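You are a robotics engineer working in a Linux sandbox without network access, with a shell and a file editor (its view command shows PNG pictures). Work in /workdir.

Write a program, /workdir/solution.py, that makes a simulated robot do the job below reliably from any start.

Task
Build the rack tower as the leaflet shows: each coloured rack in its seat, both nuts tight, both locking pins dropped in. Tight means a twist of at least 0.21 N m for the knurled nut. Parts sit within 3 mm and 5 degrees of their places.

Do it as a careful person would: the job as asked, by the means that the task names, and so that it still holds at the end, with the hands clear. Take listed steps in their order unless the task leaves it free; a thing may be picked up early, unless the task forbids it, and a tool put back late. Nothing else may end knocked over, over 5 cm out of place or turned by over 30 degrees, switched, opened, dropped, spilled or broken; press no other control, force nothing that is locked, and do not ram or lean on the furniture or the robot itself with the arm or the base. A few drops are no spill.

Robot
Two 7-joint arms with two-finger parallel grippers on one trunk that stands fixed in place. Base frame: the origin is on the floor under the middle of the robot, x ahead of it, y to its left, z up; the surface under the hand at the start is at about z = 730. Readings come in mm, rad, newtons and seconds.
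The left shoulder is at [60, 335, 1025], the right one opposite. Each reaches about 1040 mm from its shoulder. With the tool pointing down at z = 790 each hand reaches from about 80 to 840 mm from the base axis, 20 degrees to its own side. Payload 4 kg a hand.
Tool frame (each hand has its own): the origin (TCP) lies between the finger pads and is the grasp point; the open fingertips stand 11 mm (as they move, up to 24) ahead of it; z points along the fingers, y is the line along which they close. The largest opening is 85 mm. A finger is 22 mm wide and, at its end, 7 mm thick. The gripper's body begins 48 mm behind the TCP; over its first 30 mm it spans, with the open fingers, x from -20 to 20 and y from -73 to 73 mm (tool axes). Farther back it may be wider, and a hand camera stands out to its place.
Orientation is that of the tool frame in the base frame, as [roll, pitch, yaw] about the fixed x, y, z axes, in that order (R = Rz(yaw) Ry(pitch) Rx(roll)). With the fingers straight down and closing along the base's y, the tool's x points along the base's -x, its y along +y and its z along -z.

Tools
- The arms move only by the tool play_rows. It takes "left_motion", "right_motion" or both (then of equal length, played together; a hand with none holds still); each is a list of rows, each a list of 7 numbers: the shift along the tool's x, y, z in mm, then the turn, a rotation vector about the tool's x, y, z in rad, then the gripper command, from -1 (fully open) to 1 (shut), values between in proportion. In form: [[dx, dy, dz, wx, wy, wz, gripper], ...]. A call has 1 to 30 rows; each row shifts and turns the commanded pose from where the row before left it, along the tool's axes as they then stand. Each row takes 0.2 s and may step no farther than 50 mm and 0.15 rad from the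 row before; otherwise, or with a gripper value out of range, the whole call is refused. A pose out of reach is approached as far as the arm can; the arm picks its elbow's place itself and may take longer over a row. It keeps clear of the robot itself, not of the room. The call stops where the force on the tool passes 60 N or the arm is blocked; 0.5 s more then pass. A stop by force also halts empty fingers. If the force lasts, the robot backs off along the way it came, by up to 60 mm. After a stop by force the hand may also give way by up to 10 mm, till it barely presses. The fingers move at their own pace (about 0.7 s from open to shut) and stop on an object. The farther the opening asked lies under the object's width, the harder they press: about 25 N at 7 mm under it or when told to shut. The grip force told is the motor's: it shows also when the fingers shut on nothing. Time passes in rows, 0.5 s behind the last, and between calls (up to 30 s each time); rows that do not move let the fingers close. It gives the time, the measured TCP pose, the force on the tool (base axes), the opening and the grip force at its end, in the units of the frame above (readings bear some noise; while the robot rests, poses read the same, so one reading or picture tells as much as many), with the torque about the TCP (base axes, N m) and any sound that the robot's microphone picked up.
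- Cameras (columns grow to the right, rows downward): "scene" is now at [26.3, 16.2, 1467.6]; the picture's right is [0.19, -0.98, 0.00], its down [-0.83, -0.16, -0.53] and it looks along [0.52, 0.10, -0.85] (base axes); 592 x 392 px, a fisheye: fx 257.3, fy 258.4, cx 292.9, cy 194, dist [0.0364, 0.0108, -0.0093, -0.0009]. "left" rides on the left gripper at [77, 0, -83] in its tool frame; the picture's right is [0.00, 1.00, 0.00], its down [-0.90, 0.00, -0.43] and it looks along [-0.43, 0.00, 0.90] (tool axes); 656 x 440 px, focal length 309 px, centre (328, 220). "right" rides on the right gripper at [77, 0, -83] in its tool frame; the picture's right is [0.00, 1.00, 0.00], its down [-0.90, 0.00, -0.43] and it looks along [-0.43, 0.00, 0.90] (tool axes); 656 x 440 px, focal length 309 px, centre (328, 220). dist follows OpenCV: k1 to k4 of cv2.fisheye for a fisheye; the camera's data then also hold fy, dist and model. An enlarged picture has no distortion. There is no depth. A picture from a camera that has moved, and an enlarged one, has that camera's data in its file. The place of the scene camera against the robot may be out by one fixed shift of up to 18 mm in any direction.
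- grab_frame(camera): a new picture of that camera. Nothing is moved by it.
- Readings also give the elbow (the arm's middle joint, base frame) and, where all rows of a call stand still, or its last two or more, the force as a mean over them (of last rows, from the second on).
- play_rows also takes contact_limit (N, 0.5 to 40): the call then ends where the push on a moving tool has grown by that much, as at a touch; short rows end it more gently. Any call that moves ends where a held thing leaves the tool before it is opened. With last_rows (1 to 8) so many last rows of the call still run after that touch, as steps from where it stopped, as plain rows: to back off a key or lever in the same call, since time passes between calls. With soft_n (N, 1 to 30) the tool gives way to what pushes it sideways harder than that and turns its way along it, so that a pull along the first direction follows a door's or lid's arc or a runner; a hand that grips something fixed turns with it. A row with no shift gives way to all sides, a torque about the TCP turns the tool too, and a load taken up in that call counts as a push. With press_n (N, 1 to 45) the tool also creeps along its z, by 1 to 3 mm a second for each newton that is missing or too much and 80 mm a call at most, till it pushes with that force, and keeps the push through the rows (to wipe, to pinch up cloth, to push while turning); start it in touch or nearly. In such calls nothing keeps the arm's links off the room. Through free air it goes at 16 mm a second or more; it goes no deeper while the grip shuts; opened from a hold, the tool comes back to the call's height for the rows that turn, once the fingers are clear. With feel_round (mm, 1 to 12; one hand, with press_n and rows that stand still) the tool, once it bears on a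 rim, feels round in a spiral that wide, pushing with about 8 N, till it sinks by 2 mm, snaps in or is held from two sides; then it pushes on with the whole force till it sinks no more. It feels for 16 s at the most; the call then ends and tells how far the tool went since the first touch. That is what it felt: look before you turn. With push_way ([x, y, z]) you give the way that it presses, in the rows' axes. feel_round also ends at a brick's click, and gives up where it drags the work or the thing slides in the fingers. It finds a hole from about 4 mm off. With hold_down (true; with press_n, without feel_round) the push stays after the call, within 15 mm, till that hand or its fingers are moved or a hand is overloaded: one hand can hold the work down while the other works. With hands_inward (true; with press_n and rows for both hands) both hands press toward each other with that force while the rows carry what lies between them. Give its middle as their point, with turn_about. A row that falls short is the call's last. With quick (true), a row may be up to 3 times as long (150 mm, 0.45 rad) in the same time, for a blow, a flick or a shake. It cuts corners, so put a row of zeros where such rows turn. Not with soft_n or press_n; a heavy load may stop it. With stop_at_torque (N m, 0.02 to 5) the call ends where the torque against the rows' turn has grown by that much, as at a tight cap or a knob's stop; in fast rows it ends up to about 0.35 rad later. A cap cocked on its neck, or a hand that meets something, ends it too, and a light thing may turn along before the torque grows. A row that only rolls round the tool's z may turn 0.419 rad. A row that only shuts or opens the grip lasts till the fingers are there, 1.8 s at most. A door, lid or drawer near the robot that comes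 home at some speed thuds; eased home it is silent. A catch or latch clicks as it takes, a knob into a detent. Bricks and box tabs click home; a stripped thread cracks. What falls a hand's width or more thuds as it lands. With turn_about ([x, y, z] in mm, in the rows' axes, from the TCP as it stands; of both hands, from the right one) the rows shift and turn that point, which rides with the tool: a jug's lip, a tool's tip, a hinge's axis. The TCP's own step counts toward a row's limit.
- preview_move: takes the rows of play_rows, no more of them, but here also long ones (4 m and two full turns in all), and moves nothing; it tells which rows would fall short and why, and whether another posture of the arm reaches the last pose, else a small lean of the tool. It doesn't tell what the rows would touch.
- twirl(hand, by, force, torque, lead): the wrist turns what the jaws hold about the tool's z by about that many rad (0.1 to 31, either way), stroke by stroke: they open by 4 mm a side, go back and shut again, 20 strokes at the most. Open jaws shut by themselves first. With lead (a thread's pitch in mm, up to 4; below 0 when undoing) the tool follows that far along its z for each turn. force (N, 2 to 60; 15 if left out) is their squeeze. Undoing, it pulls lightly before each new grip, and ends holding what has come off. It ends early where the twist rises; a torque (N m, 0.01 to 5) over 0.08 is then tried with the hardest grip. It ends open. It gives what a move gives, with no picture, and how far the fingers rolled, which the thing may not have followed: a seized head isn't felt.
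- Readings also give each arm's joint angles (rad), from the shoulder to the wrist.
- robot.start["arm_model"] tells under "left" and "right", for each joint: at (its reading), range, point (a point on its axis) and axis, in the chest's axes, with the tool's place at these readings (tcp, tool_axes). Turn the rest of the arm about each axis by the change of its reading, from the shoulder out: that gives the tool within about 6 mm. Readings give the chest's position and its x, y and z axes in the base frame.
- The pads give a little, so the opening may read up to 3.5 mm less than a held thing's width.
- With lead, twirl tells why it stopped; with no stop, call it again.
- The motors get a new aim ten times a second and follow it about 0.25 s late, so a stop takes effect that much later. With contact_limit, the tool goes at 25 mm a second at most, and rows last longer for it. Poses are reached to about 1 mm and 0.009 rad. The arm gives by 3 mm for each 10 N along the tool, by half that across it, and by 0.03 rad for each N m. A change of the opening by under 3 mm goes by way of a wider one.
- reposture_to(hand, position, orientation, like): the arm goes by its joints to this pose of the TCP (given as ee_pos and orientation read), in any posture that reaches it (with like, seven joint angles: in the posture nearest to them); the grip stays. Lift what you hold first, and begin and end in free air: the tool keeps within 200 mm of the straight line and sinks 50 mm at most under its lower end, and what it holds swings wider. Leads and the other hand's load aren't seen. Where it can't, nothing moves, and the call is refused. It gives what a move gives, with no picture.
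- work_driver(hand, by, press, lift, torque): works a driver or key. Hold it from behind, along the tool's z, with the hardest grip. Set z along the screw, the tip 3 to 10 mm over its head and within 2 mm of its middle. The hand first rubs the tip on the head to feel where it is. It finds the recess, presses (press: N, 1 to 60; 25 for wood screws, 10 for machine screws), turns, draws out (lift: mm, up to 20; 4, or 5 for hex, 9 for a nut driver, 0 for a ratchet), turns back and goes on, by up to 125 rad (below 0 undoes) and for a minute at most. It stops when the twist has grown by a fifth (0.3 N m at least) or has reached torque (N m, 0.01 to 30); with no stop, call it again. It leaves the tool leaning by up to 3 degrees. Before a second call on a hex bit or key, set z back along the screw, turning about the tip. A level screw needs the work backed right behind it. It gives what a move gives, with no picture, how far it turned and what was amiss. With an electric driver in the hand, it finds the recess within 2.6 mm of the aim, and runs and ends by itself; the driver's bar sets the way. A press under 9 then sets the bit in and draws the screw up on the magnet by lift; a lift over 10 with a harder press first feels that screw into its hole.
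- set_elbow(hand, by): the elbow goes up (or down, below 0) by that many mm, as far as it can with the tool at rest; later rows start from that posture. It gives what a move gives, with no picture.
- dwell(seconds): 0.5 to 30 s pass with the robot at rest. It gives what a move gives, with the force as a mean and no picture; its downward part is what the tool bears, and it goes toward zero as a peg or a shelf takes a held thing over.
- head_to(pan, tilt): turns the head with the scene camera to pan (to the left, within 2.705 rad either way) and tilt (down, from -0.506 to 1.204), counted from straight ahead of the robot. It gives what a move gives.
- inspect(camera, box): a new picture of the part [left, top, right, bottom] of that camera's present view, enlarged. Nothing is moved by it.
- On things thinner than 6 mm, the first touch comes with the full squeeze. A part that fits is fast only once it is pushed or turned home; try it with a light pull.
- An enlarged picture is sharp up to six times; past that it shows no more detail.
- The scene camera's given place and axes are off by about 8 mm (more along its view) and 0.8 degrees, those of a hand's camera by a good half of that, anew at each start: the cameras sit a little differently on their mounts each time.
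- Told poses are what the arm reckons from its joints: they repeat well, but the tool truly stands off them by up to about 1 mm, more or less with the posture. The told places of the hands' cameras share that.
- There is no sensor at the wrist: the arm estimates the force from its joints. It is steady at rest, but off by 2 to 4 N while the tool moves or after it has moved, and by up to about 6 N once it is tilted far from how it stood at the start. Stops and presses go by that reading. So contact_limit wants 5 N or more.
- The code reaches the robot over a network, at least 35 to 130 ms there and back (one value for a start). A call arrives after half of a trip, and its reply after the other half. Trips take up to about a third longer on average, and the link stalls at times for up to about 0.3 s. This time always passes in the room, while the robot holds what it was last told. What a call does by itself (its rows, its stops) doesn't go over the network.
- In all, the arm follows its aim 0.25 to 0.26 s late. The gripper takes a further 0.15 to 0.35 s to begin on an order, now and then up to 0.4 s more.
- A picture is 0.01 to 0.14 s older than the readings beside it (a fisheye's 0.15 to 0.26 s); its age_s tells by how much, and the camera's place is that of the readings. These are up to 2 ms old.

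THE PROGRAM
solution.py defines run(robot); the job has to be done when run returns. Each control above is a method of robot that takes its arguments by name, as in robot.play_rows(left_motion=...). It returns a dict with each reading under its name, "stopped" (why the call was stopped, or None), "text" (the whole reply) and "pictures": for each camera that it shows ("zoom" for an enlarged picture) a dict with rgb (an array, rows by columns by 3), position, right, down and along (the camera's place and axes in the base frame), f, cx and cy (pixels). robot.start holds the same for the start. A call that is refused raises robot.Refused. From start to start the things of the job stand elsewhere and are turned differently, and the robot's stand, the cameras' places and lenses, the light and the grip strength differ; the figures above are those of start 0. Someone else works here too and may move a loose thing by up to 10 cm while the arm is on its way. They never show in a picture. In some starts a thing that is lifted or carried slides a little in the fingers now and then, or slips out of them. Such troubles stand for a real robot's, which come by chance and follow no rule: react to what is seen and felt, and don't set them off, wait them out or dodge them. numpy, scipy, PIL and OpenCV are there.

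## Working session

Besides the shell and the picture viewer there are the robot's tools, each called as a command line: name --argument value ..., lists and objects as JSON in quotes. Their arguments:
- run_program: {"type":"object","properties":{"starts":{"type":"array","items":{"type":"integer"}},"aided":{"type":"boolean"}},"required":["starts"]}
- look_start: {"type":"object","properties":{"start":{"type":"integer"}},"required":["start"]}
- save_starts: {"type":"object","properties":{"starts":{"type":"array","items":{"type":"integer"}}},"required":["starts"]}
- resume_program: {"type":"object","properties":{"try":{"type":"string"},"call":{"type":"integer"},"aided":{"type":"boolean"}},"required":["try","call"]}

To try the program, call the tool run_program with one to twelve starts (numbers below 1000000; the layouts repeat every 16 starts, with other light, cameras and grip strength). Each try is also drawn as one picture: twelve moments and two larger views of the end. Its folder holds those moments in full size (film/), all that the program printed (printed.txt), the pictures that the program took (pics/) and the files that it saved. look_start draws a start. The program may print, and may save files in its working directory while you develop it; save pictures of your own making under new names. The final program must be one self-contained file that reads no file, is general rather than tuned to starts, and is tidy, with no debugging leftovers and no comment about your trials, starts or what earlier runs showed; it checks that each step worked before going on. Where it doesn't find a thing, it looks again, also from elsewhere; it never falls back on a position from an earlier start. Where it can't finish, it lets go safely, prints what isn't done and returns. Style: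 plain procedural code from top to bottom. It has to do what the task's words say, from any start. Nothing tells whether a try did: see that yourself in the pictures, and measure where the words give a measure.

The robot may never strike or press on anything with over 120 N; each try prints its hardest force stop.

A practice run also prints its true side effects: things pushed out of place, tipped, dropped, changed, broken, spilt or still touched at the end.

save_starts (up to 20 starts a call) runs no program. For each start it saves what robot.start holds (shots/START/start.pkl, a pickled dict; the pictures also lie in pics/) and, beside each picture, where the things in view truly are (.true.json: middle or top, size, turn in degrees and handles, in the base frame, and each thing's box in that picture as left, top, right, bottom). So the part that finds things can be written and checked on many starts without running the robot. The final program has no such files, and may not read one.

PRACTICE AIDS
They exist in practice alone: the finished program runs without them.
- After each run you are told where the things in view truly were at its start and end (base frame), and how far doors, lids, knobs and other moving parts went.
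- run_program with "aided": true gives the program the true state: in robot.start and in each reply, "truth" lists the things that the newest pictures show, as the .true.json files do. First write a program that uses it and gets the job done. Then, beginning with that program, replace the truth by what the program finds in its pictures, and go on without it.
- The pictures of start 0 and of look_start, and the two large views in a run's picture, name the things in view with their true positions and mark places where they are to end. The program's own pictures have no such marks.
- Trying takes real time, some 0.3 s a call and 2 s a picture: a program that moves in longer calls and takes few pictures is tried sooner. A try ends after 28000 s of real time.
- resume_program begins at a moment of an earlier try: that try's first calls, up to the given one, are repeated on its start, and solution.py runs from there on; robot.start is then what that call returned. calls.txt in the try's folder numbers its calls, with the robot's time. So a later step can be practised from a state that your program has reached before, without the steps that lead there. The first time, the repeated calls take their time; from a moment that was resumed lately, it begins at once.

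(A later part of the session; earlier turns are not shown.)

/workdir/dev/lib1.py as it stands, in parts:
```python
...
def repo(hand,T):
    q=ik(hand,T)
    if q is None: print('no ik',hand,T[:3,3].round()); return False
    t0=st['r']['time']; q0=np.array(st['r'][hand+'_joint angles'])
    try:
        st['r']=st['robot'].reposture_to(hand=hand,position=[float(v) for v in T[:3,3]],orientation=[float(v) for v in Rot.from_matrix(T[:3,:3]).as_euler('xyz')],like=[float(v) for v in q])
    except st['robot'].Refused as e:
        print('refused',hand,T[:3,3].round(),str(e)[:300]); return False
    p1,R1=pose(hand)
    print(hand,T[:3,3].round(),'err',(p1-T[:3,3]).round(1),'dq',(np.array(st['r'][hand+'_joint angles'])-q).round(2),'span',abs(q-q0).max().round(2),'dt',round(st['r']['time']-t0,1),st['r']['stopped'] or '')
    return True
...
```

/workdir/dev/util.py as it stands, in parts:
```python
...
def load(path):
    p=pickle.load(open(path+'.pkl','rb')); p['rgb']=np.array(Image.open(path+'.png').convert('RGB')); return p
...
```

View /workdir/view/a.png

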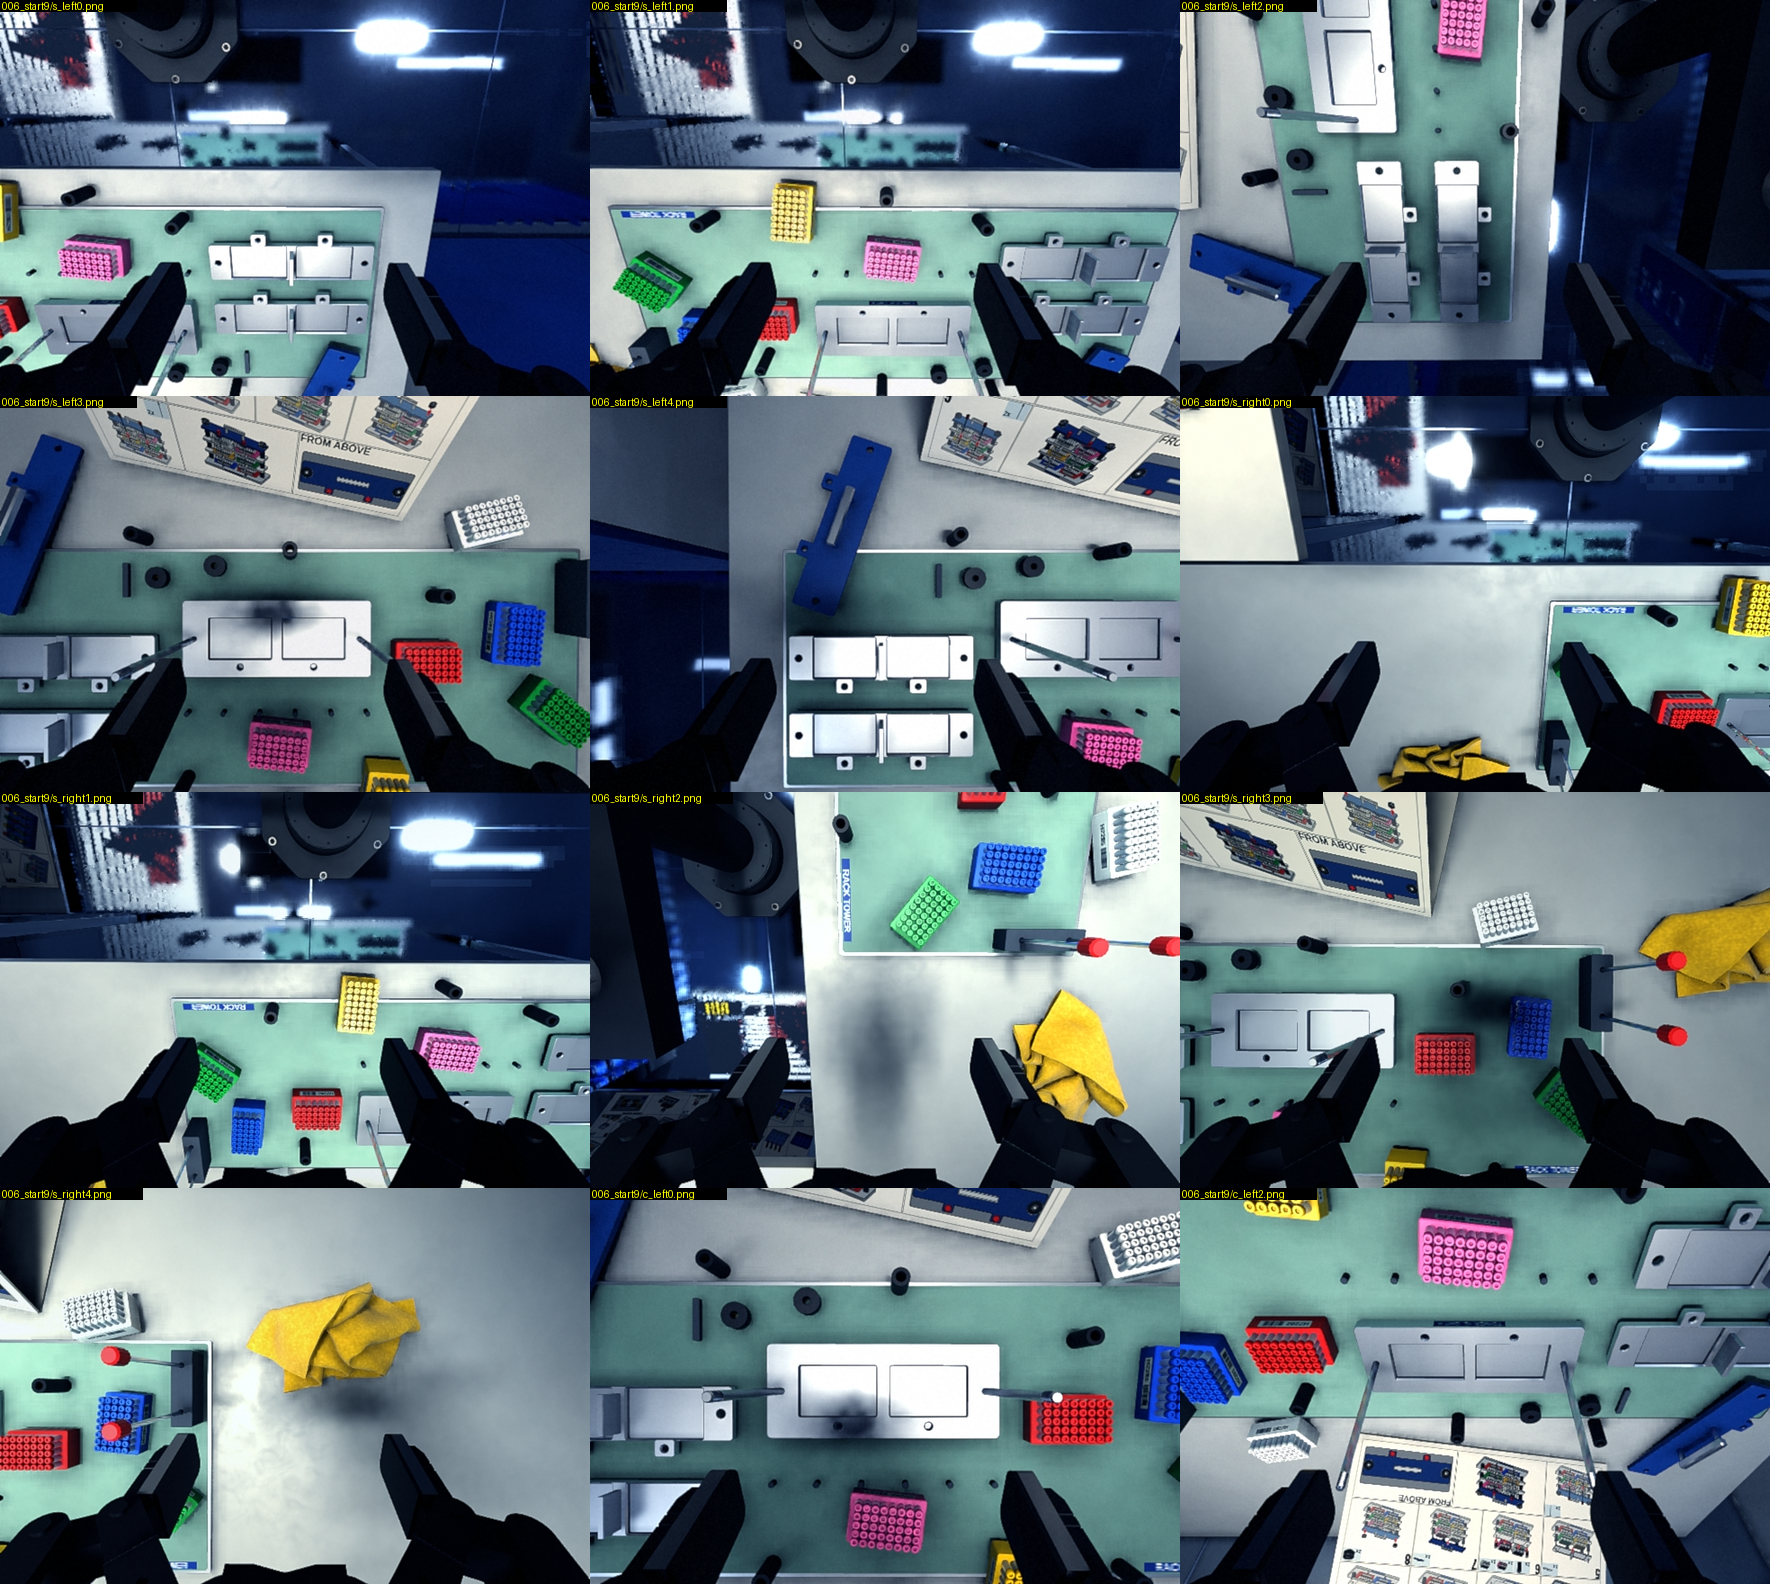

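```bash
cd /workdir; mkdir -p src; cat > src/a_head.py <<'EOF'
"""Build the rack tower of the leaflet with two arms and their hand cameras.

Lengths are in mm, angles in rad, and poses are 4 x 4 matrices in the base frame.
A part's own frame lies under its middle, with the axes it has in the finished
tower: x away from the robot, y along the plates, z up.
"""
import cv2
import numpy as np
from scipy import ndimage
from scipy.spatial.transform import Rotation

inv = np.linalg.inv
norm = np.linalg.norm
rad = np.radians


# ------------------------------------------------------------------ poses

def frame(place=(0, 0, 0), axes=np.eye(3)):
    pose = np.eye(4)
    pose[:3, :3], pose[:3, 3] = axes, place
    return pose


def shift(x=0.0, y=0.0, z=0.0):
    return frame((x, y, z))


def turn(axis, angle):
    i, j = {"x": (1, 2), "y": (2, 0), "z": (0, 1)}[axis]
    pose = np.eye(4)
    pose[i, i] = pose[j, j] = np.cos(angle)
    pose[j, i], pose[i, j] = np.sin(angle), -np.sin(angle)
    return pose


def small(step):
    """The pose of a shift and a rotation vector."""
    return frame(step[:3], cv2.Rodrigues(np.asarray(step[3:], float))[0])


def rotation_vector(axes):
    return Rotation.from_matrix(axes[:3, :3]).as_rotvec()


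def place_of(pose, points):
    return np.asarray(points) @ pose[:3, :3].T + pose[:3, 3]


def apart(a, b):
    """Distance and angle between two poses."""
    return norm(a[:3, 3] - b[:3, 3]), norm(rotation_vector(a[:3, :3].T @ b[:3, :3]))


def lean_of(pose):
    return np.arccos(np.clip(pose[2, 2], -1, 1))


def yaw_of(pose):
    return np.arctan2(pose[1, 0] - pose[0, 1], pose[0, 0] + pose[1, 1])


EOF
cat > src/c_vision.py <<'EOF'
# ------------------------------------------------------------------ solids in space

def solids_at(placed):
    """One table of the solids of all (solids, pose) pairs: axes, middles, half sizes, roundness."""
    rows = np.vstack([solids for solids, _ in placed])
    axes = np.concatenate([np.tile(pose[:3, :3], (len(solids), 1, 1)) for solids, pose in placed])
    middles = np.vstack([place_of(pose, solids[:, :3]) for solids, pose in placed])
    return axes, middles, rows[:, 3:6], rows[:, 6] > 0


def hidden(points, eye, table):
    """Which points have a solid between them and the eye."""
    axes, middles, half, is_round = table
    centre = points.mean(0)
    ray = centre - eye
    along = np.clip((middles - eye) @ ray / (ray @ ray), 0, 1)
    near = (norm(eye + along[:, None] * ray - middles, axis=1)
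            < norm(half, axis=1) + along * norm(points - centre, axis=1).max() + 30)
    axes, middles, half, is_round = axes[near], middles[near], half[near, None] - 0.3, is_round[near]
    start = (points - middles[:, None]) @ axes
    way = (eye - middles[:, None]) @ axes - start + 1e-9
    low, high = (-half - start) / way, (half - start) / way
    enter, leave = np.minimum(low, high).max(2), np.maximum(low, high).min(2)
    a, b = (way[..., :2] ** 2).sum(2), (way * start)[..., :2].sum(2)
    root = np.sqrt(np.maximum(b * b - a * ((start[..., :2] ** 2).sum(2) - half[..., 0] ** 2), 0))
    enter = np.where(is_round[:, None], np.maximum(enter, (-b - root) / a), enter)
    leave = np.where(is_round[:, None], np.minimum(leave, (-b + root) / a), leave)
    return (np.minimum(leave, 1) > np.maximum(enter, 0)).any(0)


def distances(points, table):
    """The distance of each point from the nearest solid, below 0 inside it."""
    axes, middles, half, is_round = table
    out = np.abs((points - middles[:, None]) @ axes)
    radial = np.hypot(out[is_round, :, 0], out[is_round, :, 1])
    out[is_round, :, 0] = out[is_round, :, 1] = radial
    out -= half[:, None]
    out[is_round, :, 1] = np.minimum(out[is_round, :, 1], 0)
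    return (norm(np.maximum(out, 0), axis=2) + np.minimum(out.max(2), 0)).min(0)


# ------------------------------------------------------------------ pictures and edges

def make_view(picture, hand, tool, opening):
    """A picture with its camera, its colour gradients and the gripper that is in its way."""
    rgb = picture["rgb"].astype(np.float32)
    tone = cv2.GaussianBlur(np.sqrt(rgb + 4), (0, 0), 0.8)
    axes = np.column_stack([picture["right"], picture["down"], picture["along"]])
    told = frame(picture["position"], Rotation.from_matrix(axes).as_matrix())
    return {"rgb": rgb, "tone": tone, "told": told, "camera": told, "hand": hand, "tool": tool,
            "f": picture["f"], "centre": np.array([picture["cx"], picture["cy"]]) - 0.5,
            "gx": cv2.Sobel(tone, cv2.CV_32F, 1, 0, scale=1 / 8),
            "gy": cv2.Sobel(tone, cv2.CV_32F, 0, 1, scale=1 / 8),
            "gripper": (gripper_solids(opening, 1.5)[:FINGER_SOLIDS], tool)}


def pixels(view, points):
    """Pixels of points that are given in the camera's frame."""
    return view["f"] * points[..., :2] / np.maximum(points[..., 2:], 1) + view["centre"]


def project(view, points):
    return pixels(view, place_of(inv(view["camera"]), points))


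def in_picture(view, uv, border=3):
    height, width = view["rgb"].shape[:2]
    return ((uv > border) & (uv < (width - 1 - border, height - 1 - border))).all(-1)


def sample(image, uv):
    grid = uv.astype(np.float32).reshape(uv.shape[0], -1, 2)
    values = cv2.remap(image, grid, None, cv2.INTER_LINEAR, borderMode=cv2.BORDER_REPLICATE)
    return values.reshape(uv.shape[:-1] + image.shape[2:])


def outline(model, eye):
    """Points and directions of a model's edges, with the contours of its cylinders seen from the eye."""
    edges = [model["edges"]]
    for x, y, z, radius, _, half, _ in model["solids"][model["solids"][:, 6] > 0]:
        to_eye = eye - (x, y, z)
        bearing = np.arctan2(to_eye[1], to_eye[0])
        spread = np.arccos(min(1.0, radius / (np.hypot(*to_eye[:2]) + 1e-9)))
        for angle in (bearing - spread, bearing + spread)[:2 * (spread > 0.1)]:
            foot = np.array([x + radius * np.cos(angle), y + radius * np.sin(angle), z])
            edges.append(line(foot - (0, 0, half - 1), foot + (0, 0, half - 1), 2 + half / 40))
        for end in (-1, 1):
            rim = circle(x, y, z + end * half, radius, 32)
            faces_eye = ((rim[:, :2] - (x, y)) @ to_eye[:2]) > radius ** 2
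            edges.append(rim[faces_eye != (end * to_eye[2] > half)])
    return np.vstack(edges)


def seen_edges(model, pose, view, others):
    """The edge points of a model that a view shows, with their pixels, normals and pixels per mm."""
    eye = view["camera"][:3, 3]
    edges = outline(model, place_of(inv(pose), eye))
    to_camera = inv(view["camera"]) @ pose
    points = place_of(to_camera, edges[:, :3])
    uv = pixels(view, points)
    way = pixels(view, points + 0.2 * edges[:, 3:] @ to_camera[:3, :3].T) - uv
    scale = view["f"] / np.maximum(points[:, 2], 1)
    keep = in_picture(view, uv) & (points[:, 2] > 20) & (norm(way, axis=1) > 0.02 * scale)
    if keep.any():
        table = solids_at([(model["solids"], pose), view["gripper"]] + others)
        keep[keep] = ~hidden(place_of(pose, edges[keep, :3]), eye, table)
    normal = way[keep, ::-1] * (1, -1) / norm(way[keep], axis=1, keepdims=True)
    if model["dark"]:
        outward = uv[keep] - pixels(view, place_of(to_camera, model["middle"]))
        normal *= np.sign((normal * outward).sum(1, keepdims=True))
    return edges[keep, :3], uv[keep], normal, scale[keep]


def edge_profiles(view, uv, normal, offsets, dark):
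    """The strength of edges that run across each normal, at the offsets along it."""
    spots = uv[:, None] + normal[:, None] * offsets[..., None]
    gx, gy = sample(view["gx"], spots), sample(view["gy"], spots)
    nx, ny = normal[:, None, :1], normal[:, None, 1:]
    across, along = gx * nx + gy * ny, gy * nx - gx * ny
    strength = across.sum(2) / np.sqrt(3) if dark else norm(across, axis=2)
    return np.maximum(strength - 0.7 * norm(along, axis=2), 0)


def match_edges(model, pose, view, others, reach):
    """For each visible edge point, the likeliest edge in the picture within reach (mm)."""
    points, uv, normal, scale = seen_edges(model, pose, view, others)
    if len(points) < 6:
        return None
    span = max(reach * np.median(scale), 1.5)
    step = max(0.5, span / 16)
    offsets = np.arange(-np.ceil(span / step) - 1, np.ceil(span / step) + 2) * step
    strength = edge_profiles(view, uv, normal, offsets, model["dark"])
    before, at, after = strength[:, :-2], strength[:, 1:-1], strength[:, 2:]
    merit = np.sqrt(at) * (at >= before) * (at > after) * np.exp(-(offsets[1:-1] / span) ** 2)
    best = np.arange(len(points)), merit.argmax(1)
    bend = np.minimum(before[best] - 2 * at[best] + after[best], -1e-6)
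    offset = offsets[1:-1][best[1]] + step * np.clip((before[best] - after[best]) / bend / 2, -1, 1)
    weight = np.clip((at[best] - 0.08) / 0.4, 0, 1) * (merit[best] > 0)
    return {"view": view, "points": points, "normal": normal, "scale": scale, "weight": weight,
            "target": uv + normal * offset[:, None], "offset": offset}


def solve(matches, relation, x, sigma, noise):
    """Robust least squares for x, where relation(x) gives each match's model in its camera's frame."""
    def errors(x):
        return np.concatenate([
            ((pixels(m["view"], place_of(pose, m["points"])) - m["target"]) * m["normal"]).sum(1) / m["scale"]
            for m, pose in zip(matches, relation(x))])

    weight = np.concatenate([m["weight"] * min(1, 60 / len(m["weight"])) for m in matches])
    noise = np.maximum(noise, np.concatenate([0.3 / m["scale"] for m in matches]))
    error = errors(x)
    probe = np.minimum(sigma, 1) * 1e-3
    slope = np.column_stack([(errors(x + step) - error) / step.sum() for step in np.diag(probe)])
    change = np.zeros(len(x))
    for _ in range(5):
        pull = slope.T * (weight / noise ** 2 / (1 + ((error + slope @ change) / noise / 2) ** 2) ** 2)
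        change = np.linalg.solve(pull @ slope + np.diag(sigma ** -2.0), -pull @ error - x / sigma ** 2)
    return x + change


def support(model, pose, views, others):
    """The share of a model's visible edge points that lie on an edge, and how many points that is."""
    hits = count = 0
    for view in views:
        match = match_edges(model, pose, view, others, 1.2)
        if match:
            hits += (match["weight"] * (np.abs(match["offset"]) < np.maximum(1, 0.7 * match["scale"]))).sum()
            count += len(match["weight"])
    return hits / (count + 10), count


def fit(model, pose, views, others, sigma, reaches):
    """Move a model from a guessed pose onto the edges in the views; sigma is the doubt of the guess."""
    pivot = frame(place_of(pose, model["middle"]))
    sigma = np.array(sigma, float)
    x = np.zeros(6)

    def moved(x):
        return pivot @ small(x) @ inv(pivot) @ pose

    for reach in reaches:
        matches = [m for m in (match_edges(model, moved(x), v, others, reach) for v in views) if m]
        if not matches:
            break
        to_cameras = [inv(m["view"]["camera"]) for m in matches]
        x = solve(matches, lambda x: np.array(to_cameras) @ moved(x), x, sigma, reach / 4)
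    return moved(x)


EOF
cat > src/b_shapes.py <<'EOF'
# ------------------------------------------------------------------ shapes

def box(x, y, z):
    """A solid from its ranges: middle, half sizes, and 0 for a box or 1 for an upright cylinder."""
    low, high = np.sort(np.array([x, y, z], float)).T
    return [*(low + high) / 2, *(high - low) / 2, 0]


def cylinder(x, y, radius, z):
    return [x, y, (z[0] + z[1]) / 2, radius, radius, (z[1] - z[0]) / 2, 1]


def line(a, b, pitch):
    """Edge points from a to b, each with its direction."""
    a, b = np.array(a, float), np.array(b, float)
    count = max(1, int(round(norm(b - a) / pitch)))
    points = a + (b - a) * (np.arange(count)[:, None] + 0.5) / count
    return np.hstack([points, np.tile((b - a) / norm(b - a), (count, 1))])


def circle(x, y, z, radius, count):
    angle = (np.arange(count) + 0.5) * 2 * np.pi / count
    c, s = np.cos(angle), np.sin(angle)
    return np.column_stack([x + radius * c, y + radius * s, z + 0 * c, -s, c, 0 * c])


def rectangle(x, y, z, pitch=4):
    """The edge points of a level rectangle, without its rounded corners."""
    return np.vstack([line((x[0] + 2, v, z), (x[1] - 2, v, z), pitch) for v in y]
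                     + [line((u, y[0] + 2, z), (u, y[1] - 2, z), pitch) for u in x])


def make_model(solids, marks=(), dark=False, plain=0):
    """A part: its solids, and as edges the marks and the rims of all boxes but the first plain ones."""
    solids = np.array(solids, float)
    edges = [np.zeros((0, 6))] + list(marks)
    for row in solids[plain:]:
        if not row[6]:
            x, y, z = np.column_stack([row[:3] - row[3:6], row[:3] + row[3:6]])
            edges += [rectangle(x, y, z[1]), rectangle(x, y, z[0], 8)]
    low, high = (solids[:, :3] - solids[:, 3:6]).min(0), (solids[:, :3] + solids[:, 3:6]).max(0)
    return {"solids": solids, "edges": np.vstack(edges), "dark": dark, "middle": (low + high) / 2}


def finger_tip(opening):
    """How far the fingertips stand ahead of the TCP."""
    return 24.4 - 13.4 * (opening / 85) ** 2.3


def gripper_solids(opening, margin=0.0):
    """The gripper in the tool frame; the first FINGER_SOLIDS are those that its own camera sees."""
    tip, gap = finger_tip(opening), opening / 2
    solids = [box((-16, 16), (-22, 22), (-90, -48))]
    for s in (-1, 1):
        solids += [box((-11, 11), (s * gap, s * (gap + 7)), (tip - 38, tip)),
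                   box((-7.5, 7.5), (s * (gap + 7), s * (gap + 13)), (tip - 38, tip - 6)),
                   box((-14, 14), (s * (gap + 1), s * (gap + 19)), (tip - 52, tip - 34)),
                   box((-10, 10), (s * (gap + 19), s * (gap + 32)), (tip - 58, tip - 40)),
                   box((-20, 20), (s * (0.6 * gap + 2), s * (gap + 14)), (tip - 68, tip - 44)),
                   box((-20, 20), (s * (0.2 * gap + 3), s * (0.6 * gap + 18)), (-88, tip - 62)),
                   box((-9, 9), (s * (gap + 14), s * (53 + 0.48 * gap)), (tip - 75, tip - 52)),
                   box((-12, 12), (s * 30, s * (65 + 0.2 * gap)), (-100, tip - 72))]
    solids += [box((66, 103), (-21, 21), (-122, -85)), box((35, 70), (-12, 12), (-134, -104)),
               box((35, 86), (-46, 46), (-171, -143)), box((-58, -27), (-21, 21), (-125, -84)),
               cylinder(0, 0, 40, (-350, -100))]
    solids = np.array(solids)
    solids[:, 3:6] += margin
    return solids


FINGER_SOLIDS = 17

EOF
cat > dev/tools.py <<'EOF'
import pickle, glob, json, sys, os
import numpy as np, cv2
from PIL import Image
np.set_printoptions(precision=3,suppress=True,linewidth=170)
def source(parts):
    return ''.join(open(f).read() for f in sorted(glob.glob('/workdir/src/*.py')) if os.path.basename(f)[0] in parts)
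def use(g,parts='abcdefghijklmnop'):
    exec(compile(source(parts),'/workdir/dev/all.py','exec'),g); open('/workdir/dev/all.py','w').write(source(parts)); globals()['G']=g
def loadv(path):
    p=pickle.load(open(path+'.pkl','rb')); p['rgb']=np.array(Image.open(path+'.png').convert('RGB')); s=p['reading']
    h=min(('left','right'),key=lambda h:np.linalg.norm(p['position']-s[h+'_ee_pos']))
    T=G['frame'](s[h+'_ee_pos'],G['Rotation'].from_euler('xyz',s[h+'_orientation']).as_matrix())
    v=G['make_view'](p,h,T,s[h+'_gripper_width']); v['name']=path; v['reading']=s; return v
def draw(v,items,others=[],scale=2,crop=None,gain=1.0):
    im=cv2.resize((255*(v['rgb']/255)**gain).astype('u1'),None,fx=scale,fy=scale,interpolation=cv2.INTER_CUBIC)
    al=[]
    for model,pose in items:
        _,uv,_,_=G['seen_edges'](model,pose,v,others); al.append(uv)
        for u in (uv+.5)*scale-.5: cv2.circle(im,(int(round(u[0]*8)),int(round(u[1]*8))),7,(255,40,0) if not model.get('red') else (0,255,0),-1,cv2.LINE_AA,3)
    if crop is not None and len(np.vstack(al)):
        uv=np.vstack(al)*scale; lo=np.maximum(uv.min(0)-crop,0).astype(int); hi=(uv.max(0)+crop).astype(int); im=im[lo[1]:hi[1],lo[0]:hi[0]]
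    return im
def sheet(ims,out,cols=2,size=None):
    if size: ims=[cv2.resize(i,None,fx=min(size[0]/i.shape[1],size[1]/i.shape[0]),fy=min(size[0]/i.shape[1],size[1]/i.shape[0]),interpolation=cv2.INTER_AREA) for i in ims]
    w=max(i.shape[1] for i in ims);h=max(i.shape[0] for i in ims)
    M=np.zeros((h*((len(ims)+cols-1)//cols),w*cols,3),'u1')
    for k,i in enumerate(ims): M[(k//cols)*h:(k//cols)*h+i.shape[0],(k%cols)*w:(k%cols)*w+i.shape[1]]=i
    Image.fromarray(M).save(out)
EOF
cat > dev/geo1.py <<'EOF'
import sys; sys.path.insert(0,'dev')
from tools import *
use(globals(),'abc')
def base(d):
    return make_model([box((-d['bx'],d['bx']),(-d['by'],d['by']),(0.5,d['bz']-0.5))]+[cylinder(0,s*d['rod'],d['rr'],(d['bz'],d['rh'])) for s in (-1,1)],
      [rectangle((-d['px'],d['px']),(s*d['pc']-d['py'],s*d['pc']+d['py']),d['bz']-0.6) for s in (-1,1)]+[circle(-d['hx'],s*d['hy'],d['bz']-0.5,d['hr'],16) for s in(-1,1)])
d0=dict(bx=52,by=128,bz=12,rod=112,rr=4,rh=178,px=28,pc=50,py=42.5,hx=38,hy=50,hr=4.5)
def joint(build,d0,free,pose,views,E,reaches,fitE=True,sp=None,others=[]):
    hands=['left','right']; n=len(free)
    x=np.zeros(18+n+6*len(views))
    sig=np.r_[sp if sp is not None else [20,20,0.05,1e-4,1e-4,0.05], ([5,5,5,.01,.01,.01] if fitE else [1e-3]*3+[1e-5]*3)*2,[3]*n,[.4,.4,.4,.001,.001,.001]*len(views)]
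    def unpack(x):
        d=dict(d0); 
        for k,v in zip(free,x[18:18+n]): d[k]=d0[k]+v
        return d,pose@small(x[:6]),[v['told']@E[v['hand']]@small(x[6+6*hands.index(v['hand']):][:6])@small(x[18+n+6*i:][:6]) for i,v in enumerate(views)]
    for reach in reaches:
        d,P,cams=unpack(x); m=build(d); ms=[]
        for v,c in zip(views,cams):
            v['camera']=c; ms.append(match_edges(m,P,v,others,reach))
        # sensitivities of the points to dims by nearest-neighbour on perturbed models
        from scipy.spatial import cKDTree
        sens=[]
        for mm in ms:
            if mm is None: sens.append(None); continue
            eye=place_of(inv(P),mm['view']['camera'][:3,3]); S=[]
            for k in free:
                dd=dict(d); dd[k]+=1e-4; pts=outline(build(dd),eye)[:,:3]
                dist,idx=cKDTree(pts).query(mm['points']); s=(pts[idx]-mm['points'])/1e-4; s[dist>1e-3]=0; S.append(s)
            sens.append(np.array(S).reshape(n,len(mm['points']),3))
        x0=x.copy()
        def err(x):
            _,P,cams=unpack(x); out=[]
            for mm,S,c in zip(ms,sens,cams):
                if mm is None: continue
                pts=mm['points']+np.tensordot(x[18:18+n]-x0[18:18+n],S,1)
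                out.append(((pixels(mm['view'],place_of(inv(c)@P,pts))-mm['target'])*mm['normal']).sum(1)/mm['scale'])
            return np.concatenate(out)
        w=np.concatenate([mm['weight'] for mm in ms if mm is not None]); e=err(x); noise=max(reach/4,0.3)
        J=np.column_stack([(err(x+s)-e)/s.sum() for s in np.diag(np.minimum(sig,1)*1e-3)]); ch=np.zeros(len(x))
        for _ in range(6):
            pull=J.T*(w/noise**2/(1+((e+J@ch)/noise/2)**2)**2); ch=np.linalg.solve(pull@J+np.diag(sig**-2.),-pull@e-x/sig**2)
        x=x+ch
    d,P,cams=unpack(x)
    for v,c in zip(views,cams): v['camera']=c
    print({k:round(float(d[k]),2) for k in free}); print('pose',P[:3,3],np.degrees(rotation_vector(P)),'support',[round(support(build(d),P,[v],others)[0],2) for v in views])
    if fitE: print('E',x[6:12],x[12:18]); print(x[18+n:].reshape(-1,6)*[1,1,1,1e3,1e3,1e3])
    return d,P,{h:E[h]@small(x[6+6*i:][:6]) for i,h in enumerate(hands)}
if __name__=='__main__':
  for run,B in (('006_start9',(670,132)),('006_start0',(570,80))):
    views=[loadv(f[:-4]) for f in sorted(glob.glob(f'runs/{run}/c_*.pkl'))]+[loadv(f'runs/{run}/s_{n}') for n in ('left1','left2','left3','right3','right1')]
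    E={h:np.eye(4) for h in ('left','right')}
    d,P,E=joint(base,d0,list(d0),shift(*B,738),views,E,[10,8,6,4,3,2,2,1.5,1.5,1.2,1.2])
    pickle.dump(E,open(f'dev/E_{run}.pkl','wb'))
  sheet([draw(v,[(base(d),P)],crop=20,scale=3) for v in views[:4]],'view/a.png',2,(900,600))
EOF
time python3 dev/geo1.py
```

```text
{'bx': 51.96, 'by': 128.14, 'bz': 15.35, 'rod': 112.29, 'rr': 3.69, 'rh': 181.03, 'px': 26.66, 'pc': 49.94, 'py': 44.03, 'hx': 38.01, 'hy': 50.31, 'hr': 4.8}
pose [669.648 129.634 737.999] [ 0.001 -0.006 -0.024] support [np.float64(0.92), np.float64(0.91), np.float64(0.83), np.float64(0.94), np.float64(0.9), np.float64(0.81), np.float64(0.79), np.float64(0.87), np.float64(0.93), np.float64(0.88), np.float64(0.86)]
E [ 4.311 -4.414 -0.802 -0.001  0.001 -0.003] [  2.625   1.043 -13.56    0.008  -0.002  -0.002]
[[ 0.057 -0.654  0.286 -0.702  0.267 -0.313]
 [ 0.311  0.438  0.265  0.859 -0.029 -0.133]
 [ 0.089  0.262 -0.168 -0.201 -1.052  0.424]
 [ 0.179  0.261 -0.059 -0.709 -0.913 -0.695]
 [ 0.11   0.199  0.854 -1.979 -1.576 -0.035]
 [ 0.095 -0.221 -0.721  1.729  0.043  0.519]
 [-0.308  0.238 -0.438  0.679 -0.345  0.994]
 [-0.011 -0.352 -0.226 -0.191  0.868 -0.482]
 [-0.288 -0.221  0.334  0.257  1.218  0.171]
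 [-0.11   0.102 -0.469 -0.785  0.996 -1.541]
 [-0.078 -0.073  0.249  1.116  0.517  1.041]]
{'bx': 52.18, 'by': 128.61, 'bz': 1.15, 'rod': 112.61, 'rr': 3.68, 'rh': 166.96, 'px': 28.0, 'pc': 50.0, 'py': 42.5, 'hx': 38.0, 'hy': 50.0, 'hr': 4.5}
pose [572.523  80.816 738.067] [-0.001 -0.004  0.401] support [np.float64(0.9), np.float64(0.89), np.float64(0.77), np.float64(0.94), np.float64(0.9), np.float64(0.8), np.float64(0.89), np.float64(0.82), np.float64(0.93), np.float64(0.91), np.float64(0.92), np.float64(0.8)]
E [ 0.255 -2.575  8.378 -0.001 -0.007  0.004] [-1.252  0.639 18.545 -0.003  0.003 -0.003]
[[ 0.082  1.353  0.948 -0.428 -0.536 -0.776]
 [-1.538 -0.836  0.237 -0.414 -1.918 -0.309]
 [ 0.793 -1.993 -2.14   5.475 -0.298  1.299]
 [ 2.193 -1.305 -0.878  0.061  0.395 -0.745]
 [ 1.235  0.926  0.977 -0.472  1.766 -0.457]
 [ 0.568 -1.505 -1.916  3.843 -0.797  0.882]
 [-2.454 -1.653 -0.117 -0.856  0.049 -0.689]
 [-0.034  0.737  0.537 -1.27   0.548  1.164]
 [-0.511  1.294 -0.082 -2.647  1.764 -1.575]
 [-0.983  0.735  1.431 -0.782 -0.023  0.978]
 [ 1.059  0.065  0.776  1.571  2.337 -1.474]
 [-0.417  2.17   0.397 -4.114 -3.326  1.708]]
real	0m5.950s
user	0m8.070s
sys	0m0.383s
```

View /workdir/view/a.png

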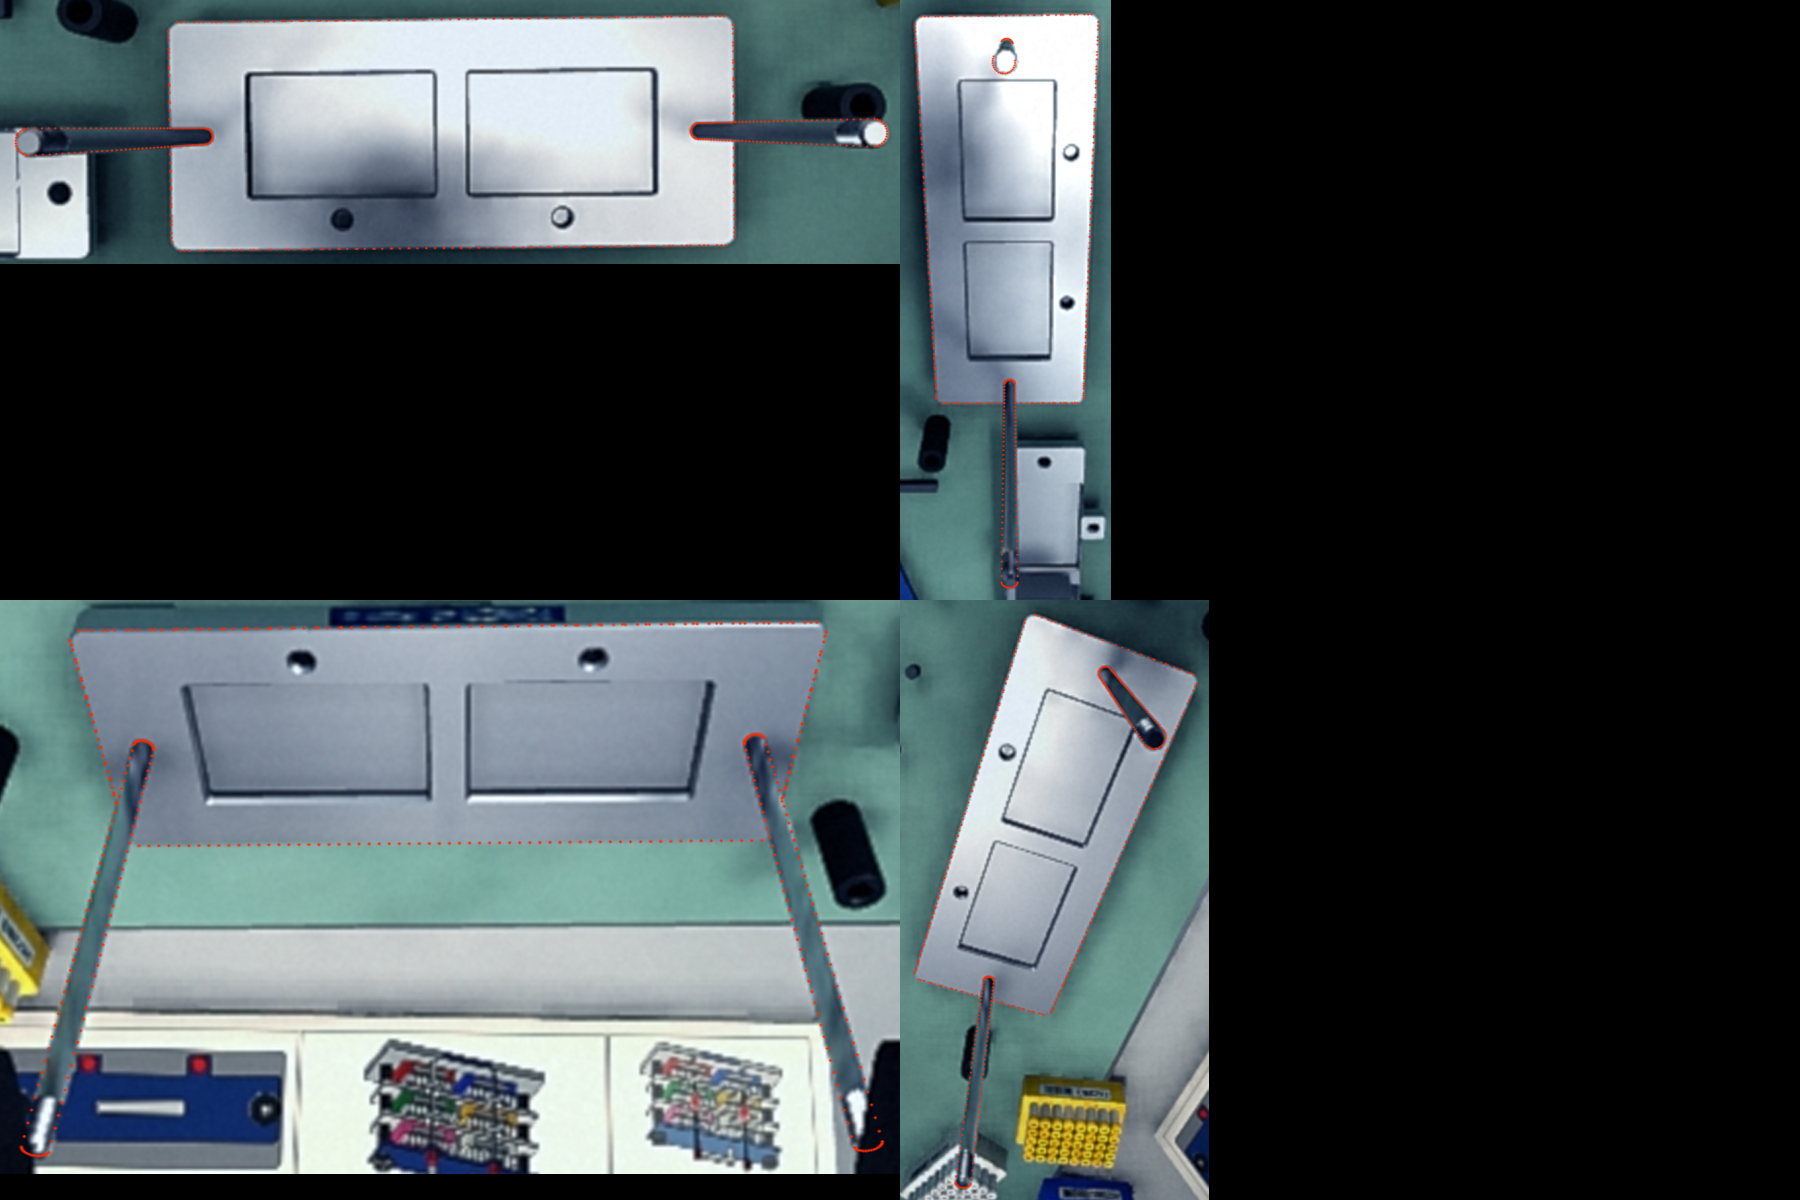

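```bash
cd /workdir; cat > dev/geo2.py <<'EOF'
import sys; sys.path.insert(0,'dev')
exec(open('dev/geo1.py').read().split("if __name__")[0])
for run,B in (('006_start9',(670,130)),('006_start0',(570,80))):
    views=[loadv(f[:-4]) for f in sorted(glob.glob(f'runs/{run}/c_*.pkl'))]+[loadv(f'runs/{run}/s_{n}') for n in ('left1','left2','left3','right3','right1')]
    if 'start0' in run: views+=[loadv('runs/004_start0/'+n) for n in ('base_top','base_d','base_f','rod_l','spacer_f')]
    E={h:np.eye(4) for h in ('left','right')}
    d,P,E=joint(base,d0,[],shift(*B,738),views,E,[10,8,6,4,3,2],sp=[20,20,10,1e-4,1e-4,.05]) if 0 else (d0,shift(*B,738),E)
    d,P,E=joint(base,d0,['rr'],P,views,E,[10,8,6,4,3,2],sp=[20,20,10,1e-4,1e-4,.05])
    d,P,E=joint(base,d,[k for k in d0 if k!='bz'],P,views,E,[3,2,2,1.5,1.5,1.2,1.2],sp=[20,20,10,1e-4,1e-4,.05])
    print({h:(E[h][:3,3],rotation_vector(E[h])) for h in E})
    pickle.dump(E,open(f'dev/E_{run}.pkl','wb'))
sheet([draw(v,[(base(d),P)],crop=20,scale=3) for v in views[-5:-1]],'view/a.png',2,(900,600))
EOF
sed -i 's/; print(x\[18+n:\].reshape(-1,6)\*\[1,1,1,1e3,1e3,1e3\])/; print("view rms",np.sqrt((x[18+n:].reshape(-1,6)**2).mean(0))*[1,1,1,1e3,1e3,1e3])/; s/\[round(support(build(d),P,\[v\],others)\[0\],2) for v in views\]/np.array([support(build(d),P,[v],others)[0] for v in views]).round(2)/' dev/geo1.py
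time python3 dev/geo2.py
```

```text
{'rr': 3.65}
pose [669.668 129.916 741.251] [-0.003 -0.003  0.005] support [0.78 0.75 0.73 0.85 0.72 0.75 0.7  0.86 0.89 0.85 0.77]
E [ 3.759 -4.538 -0.077 -0.001  0.003 -0.004] [  2.133   0.463 -12.871   0.007  -0.001  -0.001]
view rms [0.191 0.411 0.301 1.051 0.738 0.606]
{'bx': 51.97, 'by': 128.11, 'rod': 112.28, 'rr': 3.69, 'rh': 177.71, 'px': 26.66, 'pc': 51.37, 'py': 42.57, 'hx': 38.03, 'hy': 50.32, 'hr': 4.8}
pose [669.569 129.666 741.499] [-0.002 -0.009 -0.043] support [0.92 0.91 0.82 0.95 0.9  0.8  0.77 0.87 0.93 0.84 0.75]
E [ 0.607  0.298 -0.818  0.    -0.001  0.001] [ 0.629  0.56  -0.905  0.001 -0.001  0.   ]
view rms [0.2   0.325 0.454 1.042 0.947 0.752]
{'left': (array([ 4.366, -4.244, -0.897]), array([-0.   ,  0.001, -0.003])), 'right': (array([  2.763,   1.028, -13.772]), array([ 0.008, -0.002, -0.001]))}
{'rr': 3.71}
pose [569.588  80.764 740.962] [ 0.    -0.002  0.127] support [0.72 0.73 0.7  0.87 0.67 0.72 0.78 0.81 0.83 0.87 0.83 0.81 0.79 0.75 0.66 0.66 0.6 ]
E [ 1.108  1.276 -3.221 -0.    -0.007  0.008] [ 0.134  4.762  7.586 -0.003  0.002  0.002]
view rms [0.331 0.329 0.423 0.829 1.128 0.79 ]
{'bx': 51.8, 'by': 127.64, 'rod': 111.89, 'rr': 3.74, 'rh': 176.43, 'px': 29.38, 'pc': 49.8, 'py': 43.78, 'hx': 38.15, 'hy': 50.01, 'hr': 4.85}
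pose [569.904  80.682 741.567] [ 0.002 -0.005  0.225] support [0.92 0.9  0.78 0.95 0.91 0.74 0.91 0.81 0.89 0.92 0.84 0.82 0.92 0.86 0.74 0.69 0.6 ]
E [-0.191 -0.084  0.751 -0.001 -0.    -0.002] [-0.328 -0.137  0.574 -0.001 -0.    -0.001]
view rms [0.452 0.425 0.413 0.923 1.003 0.683]
{'left': (array([ 0.912,  1.19 , -2.471]), array([-0.001, -0.007,  0.006])), 'right': (array([-0.193,  4.626,  8.162]), array([-0.004,  0.002,  0.   ]))}
real	0m6.388s
user	0m9.272s
sys	0m0.243s
```

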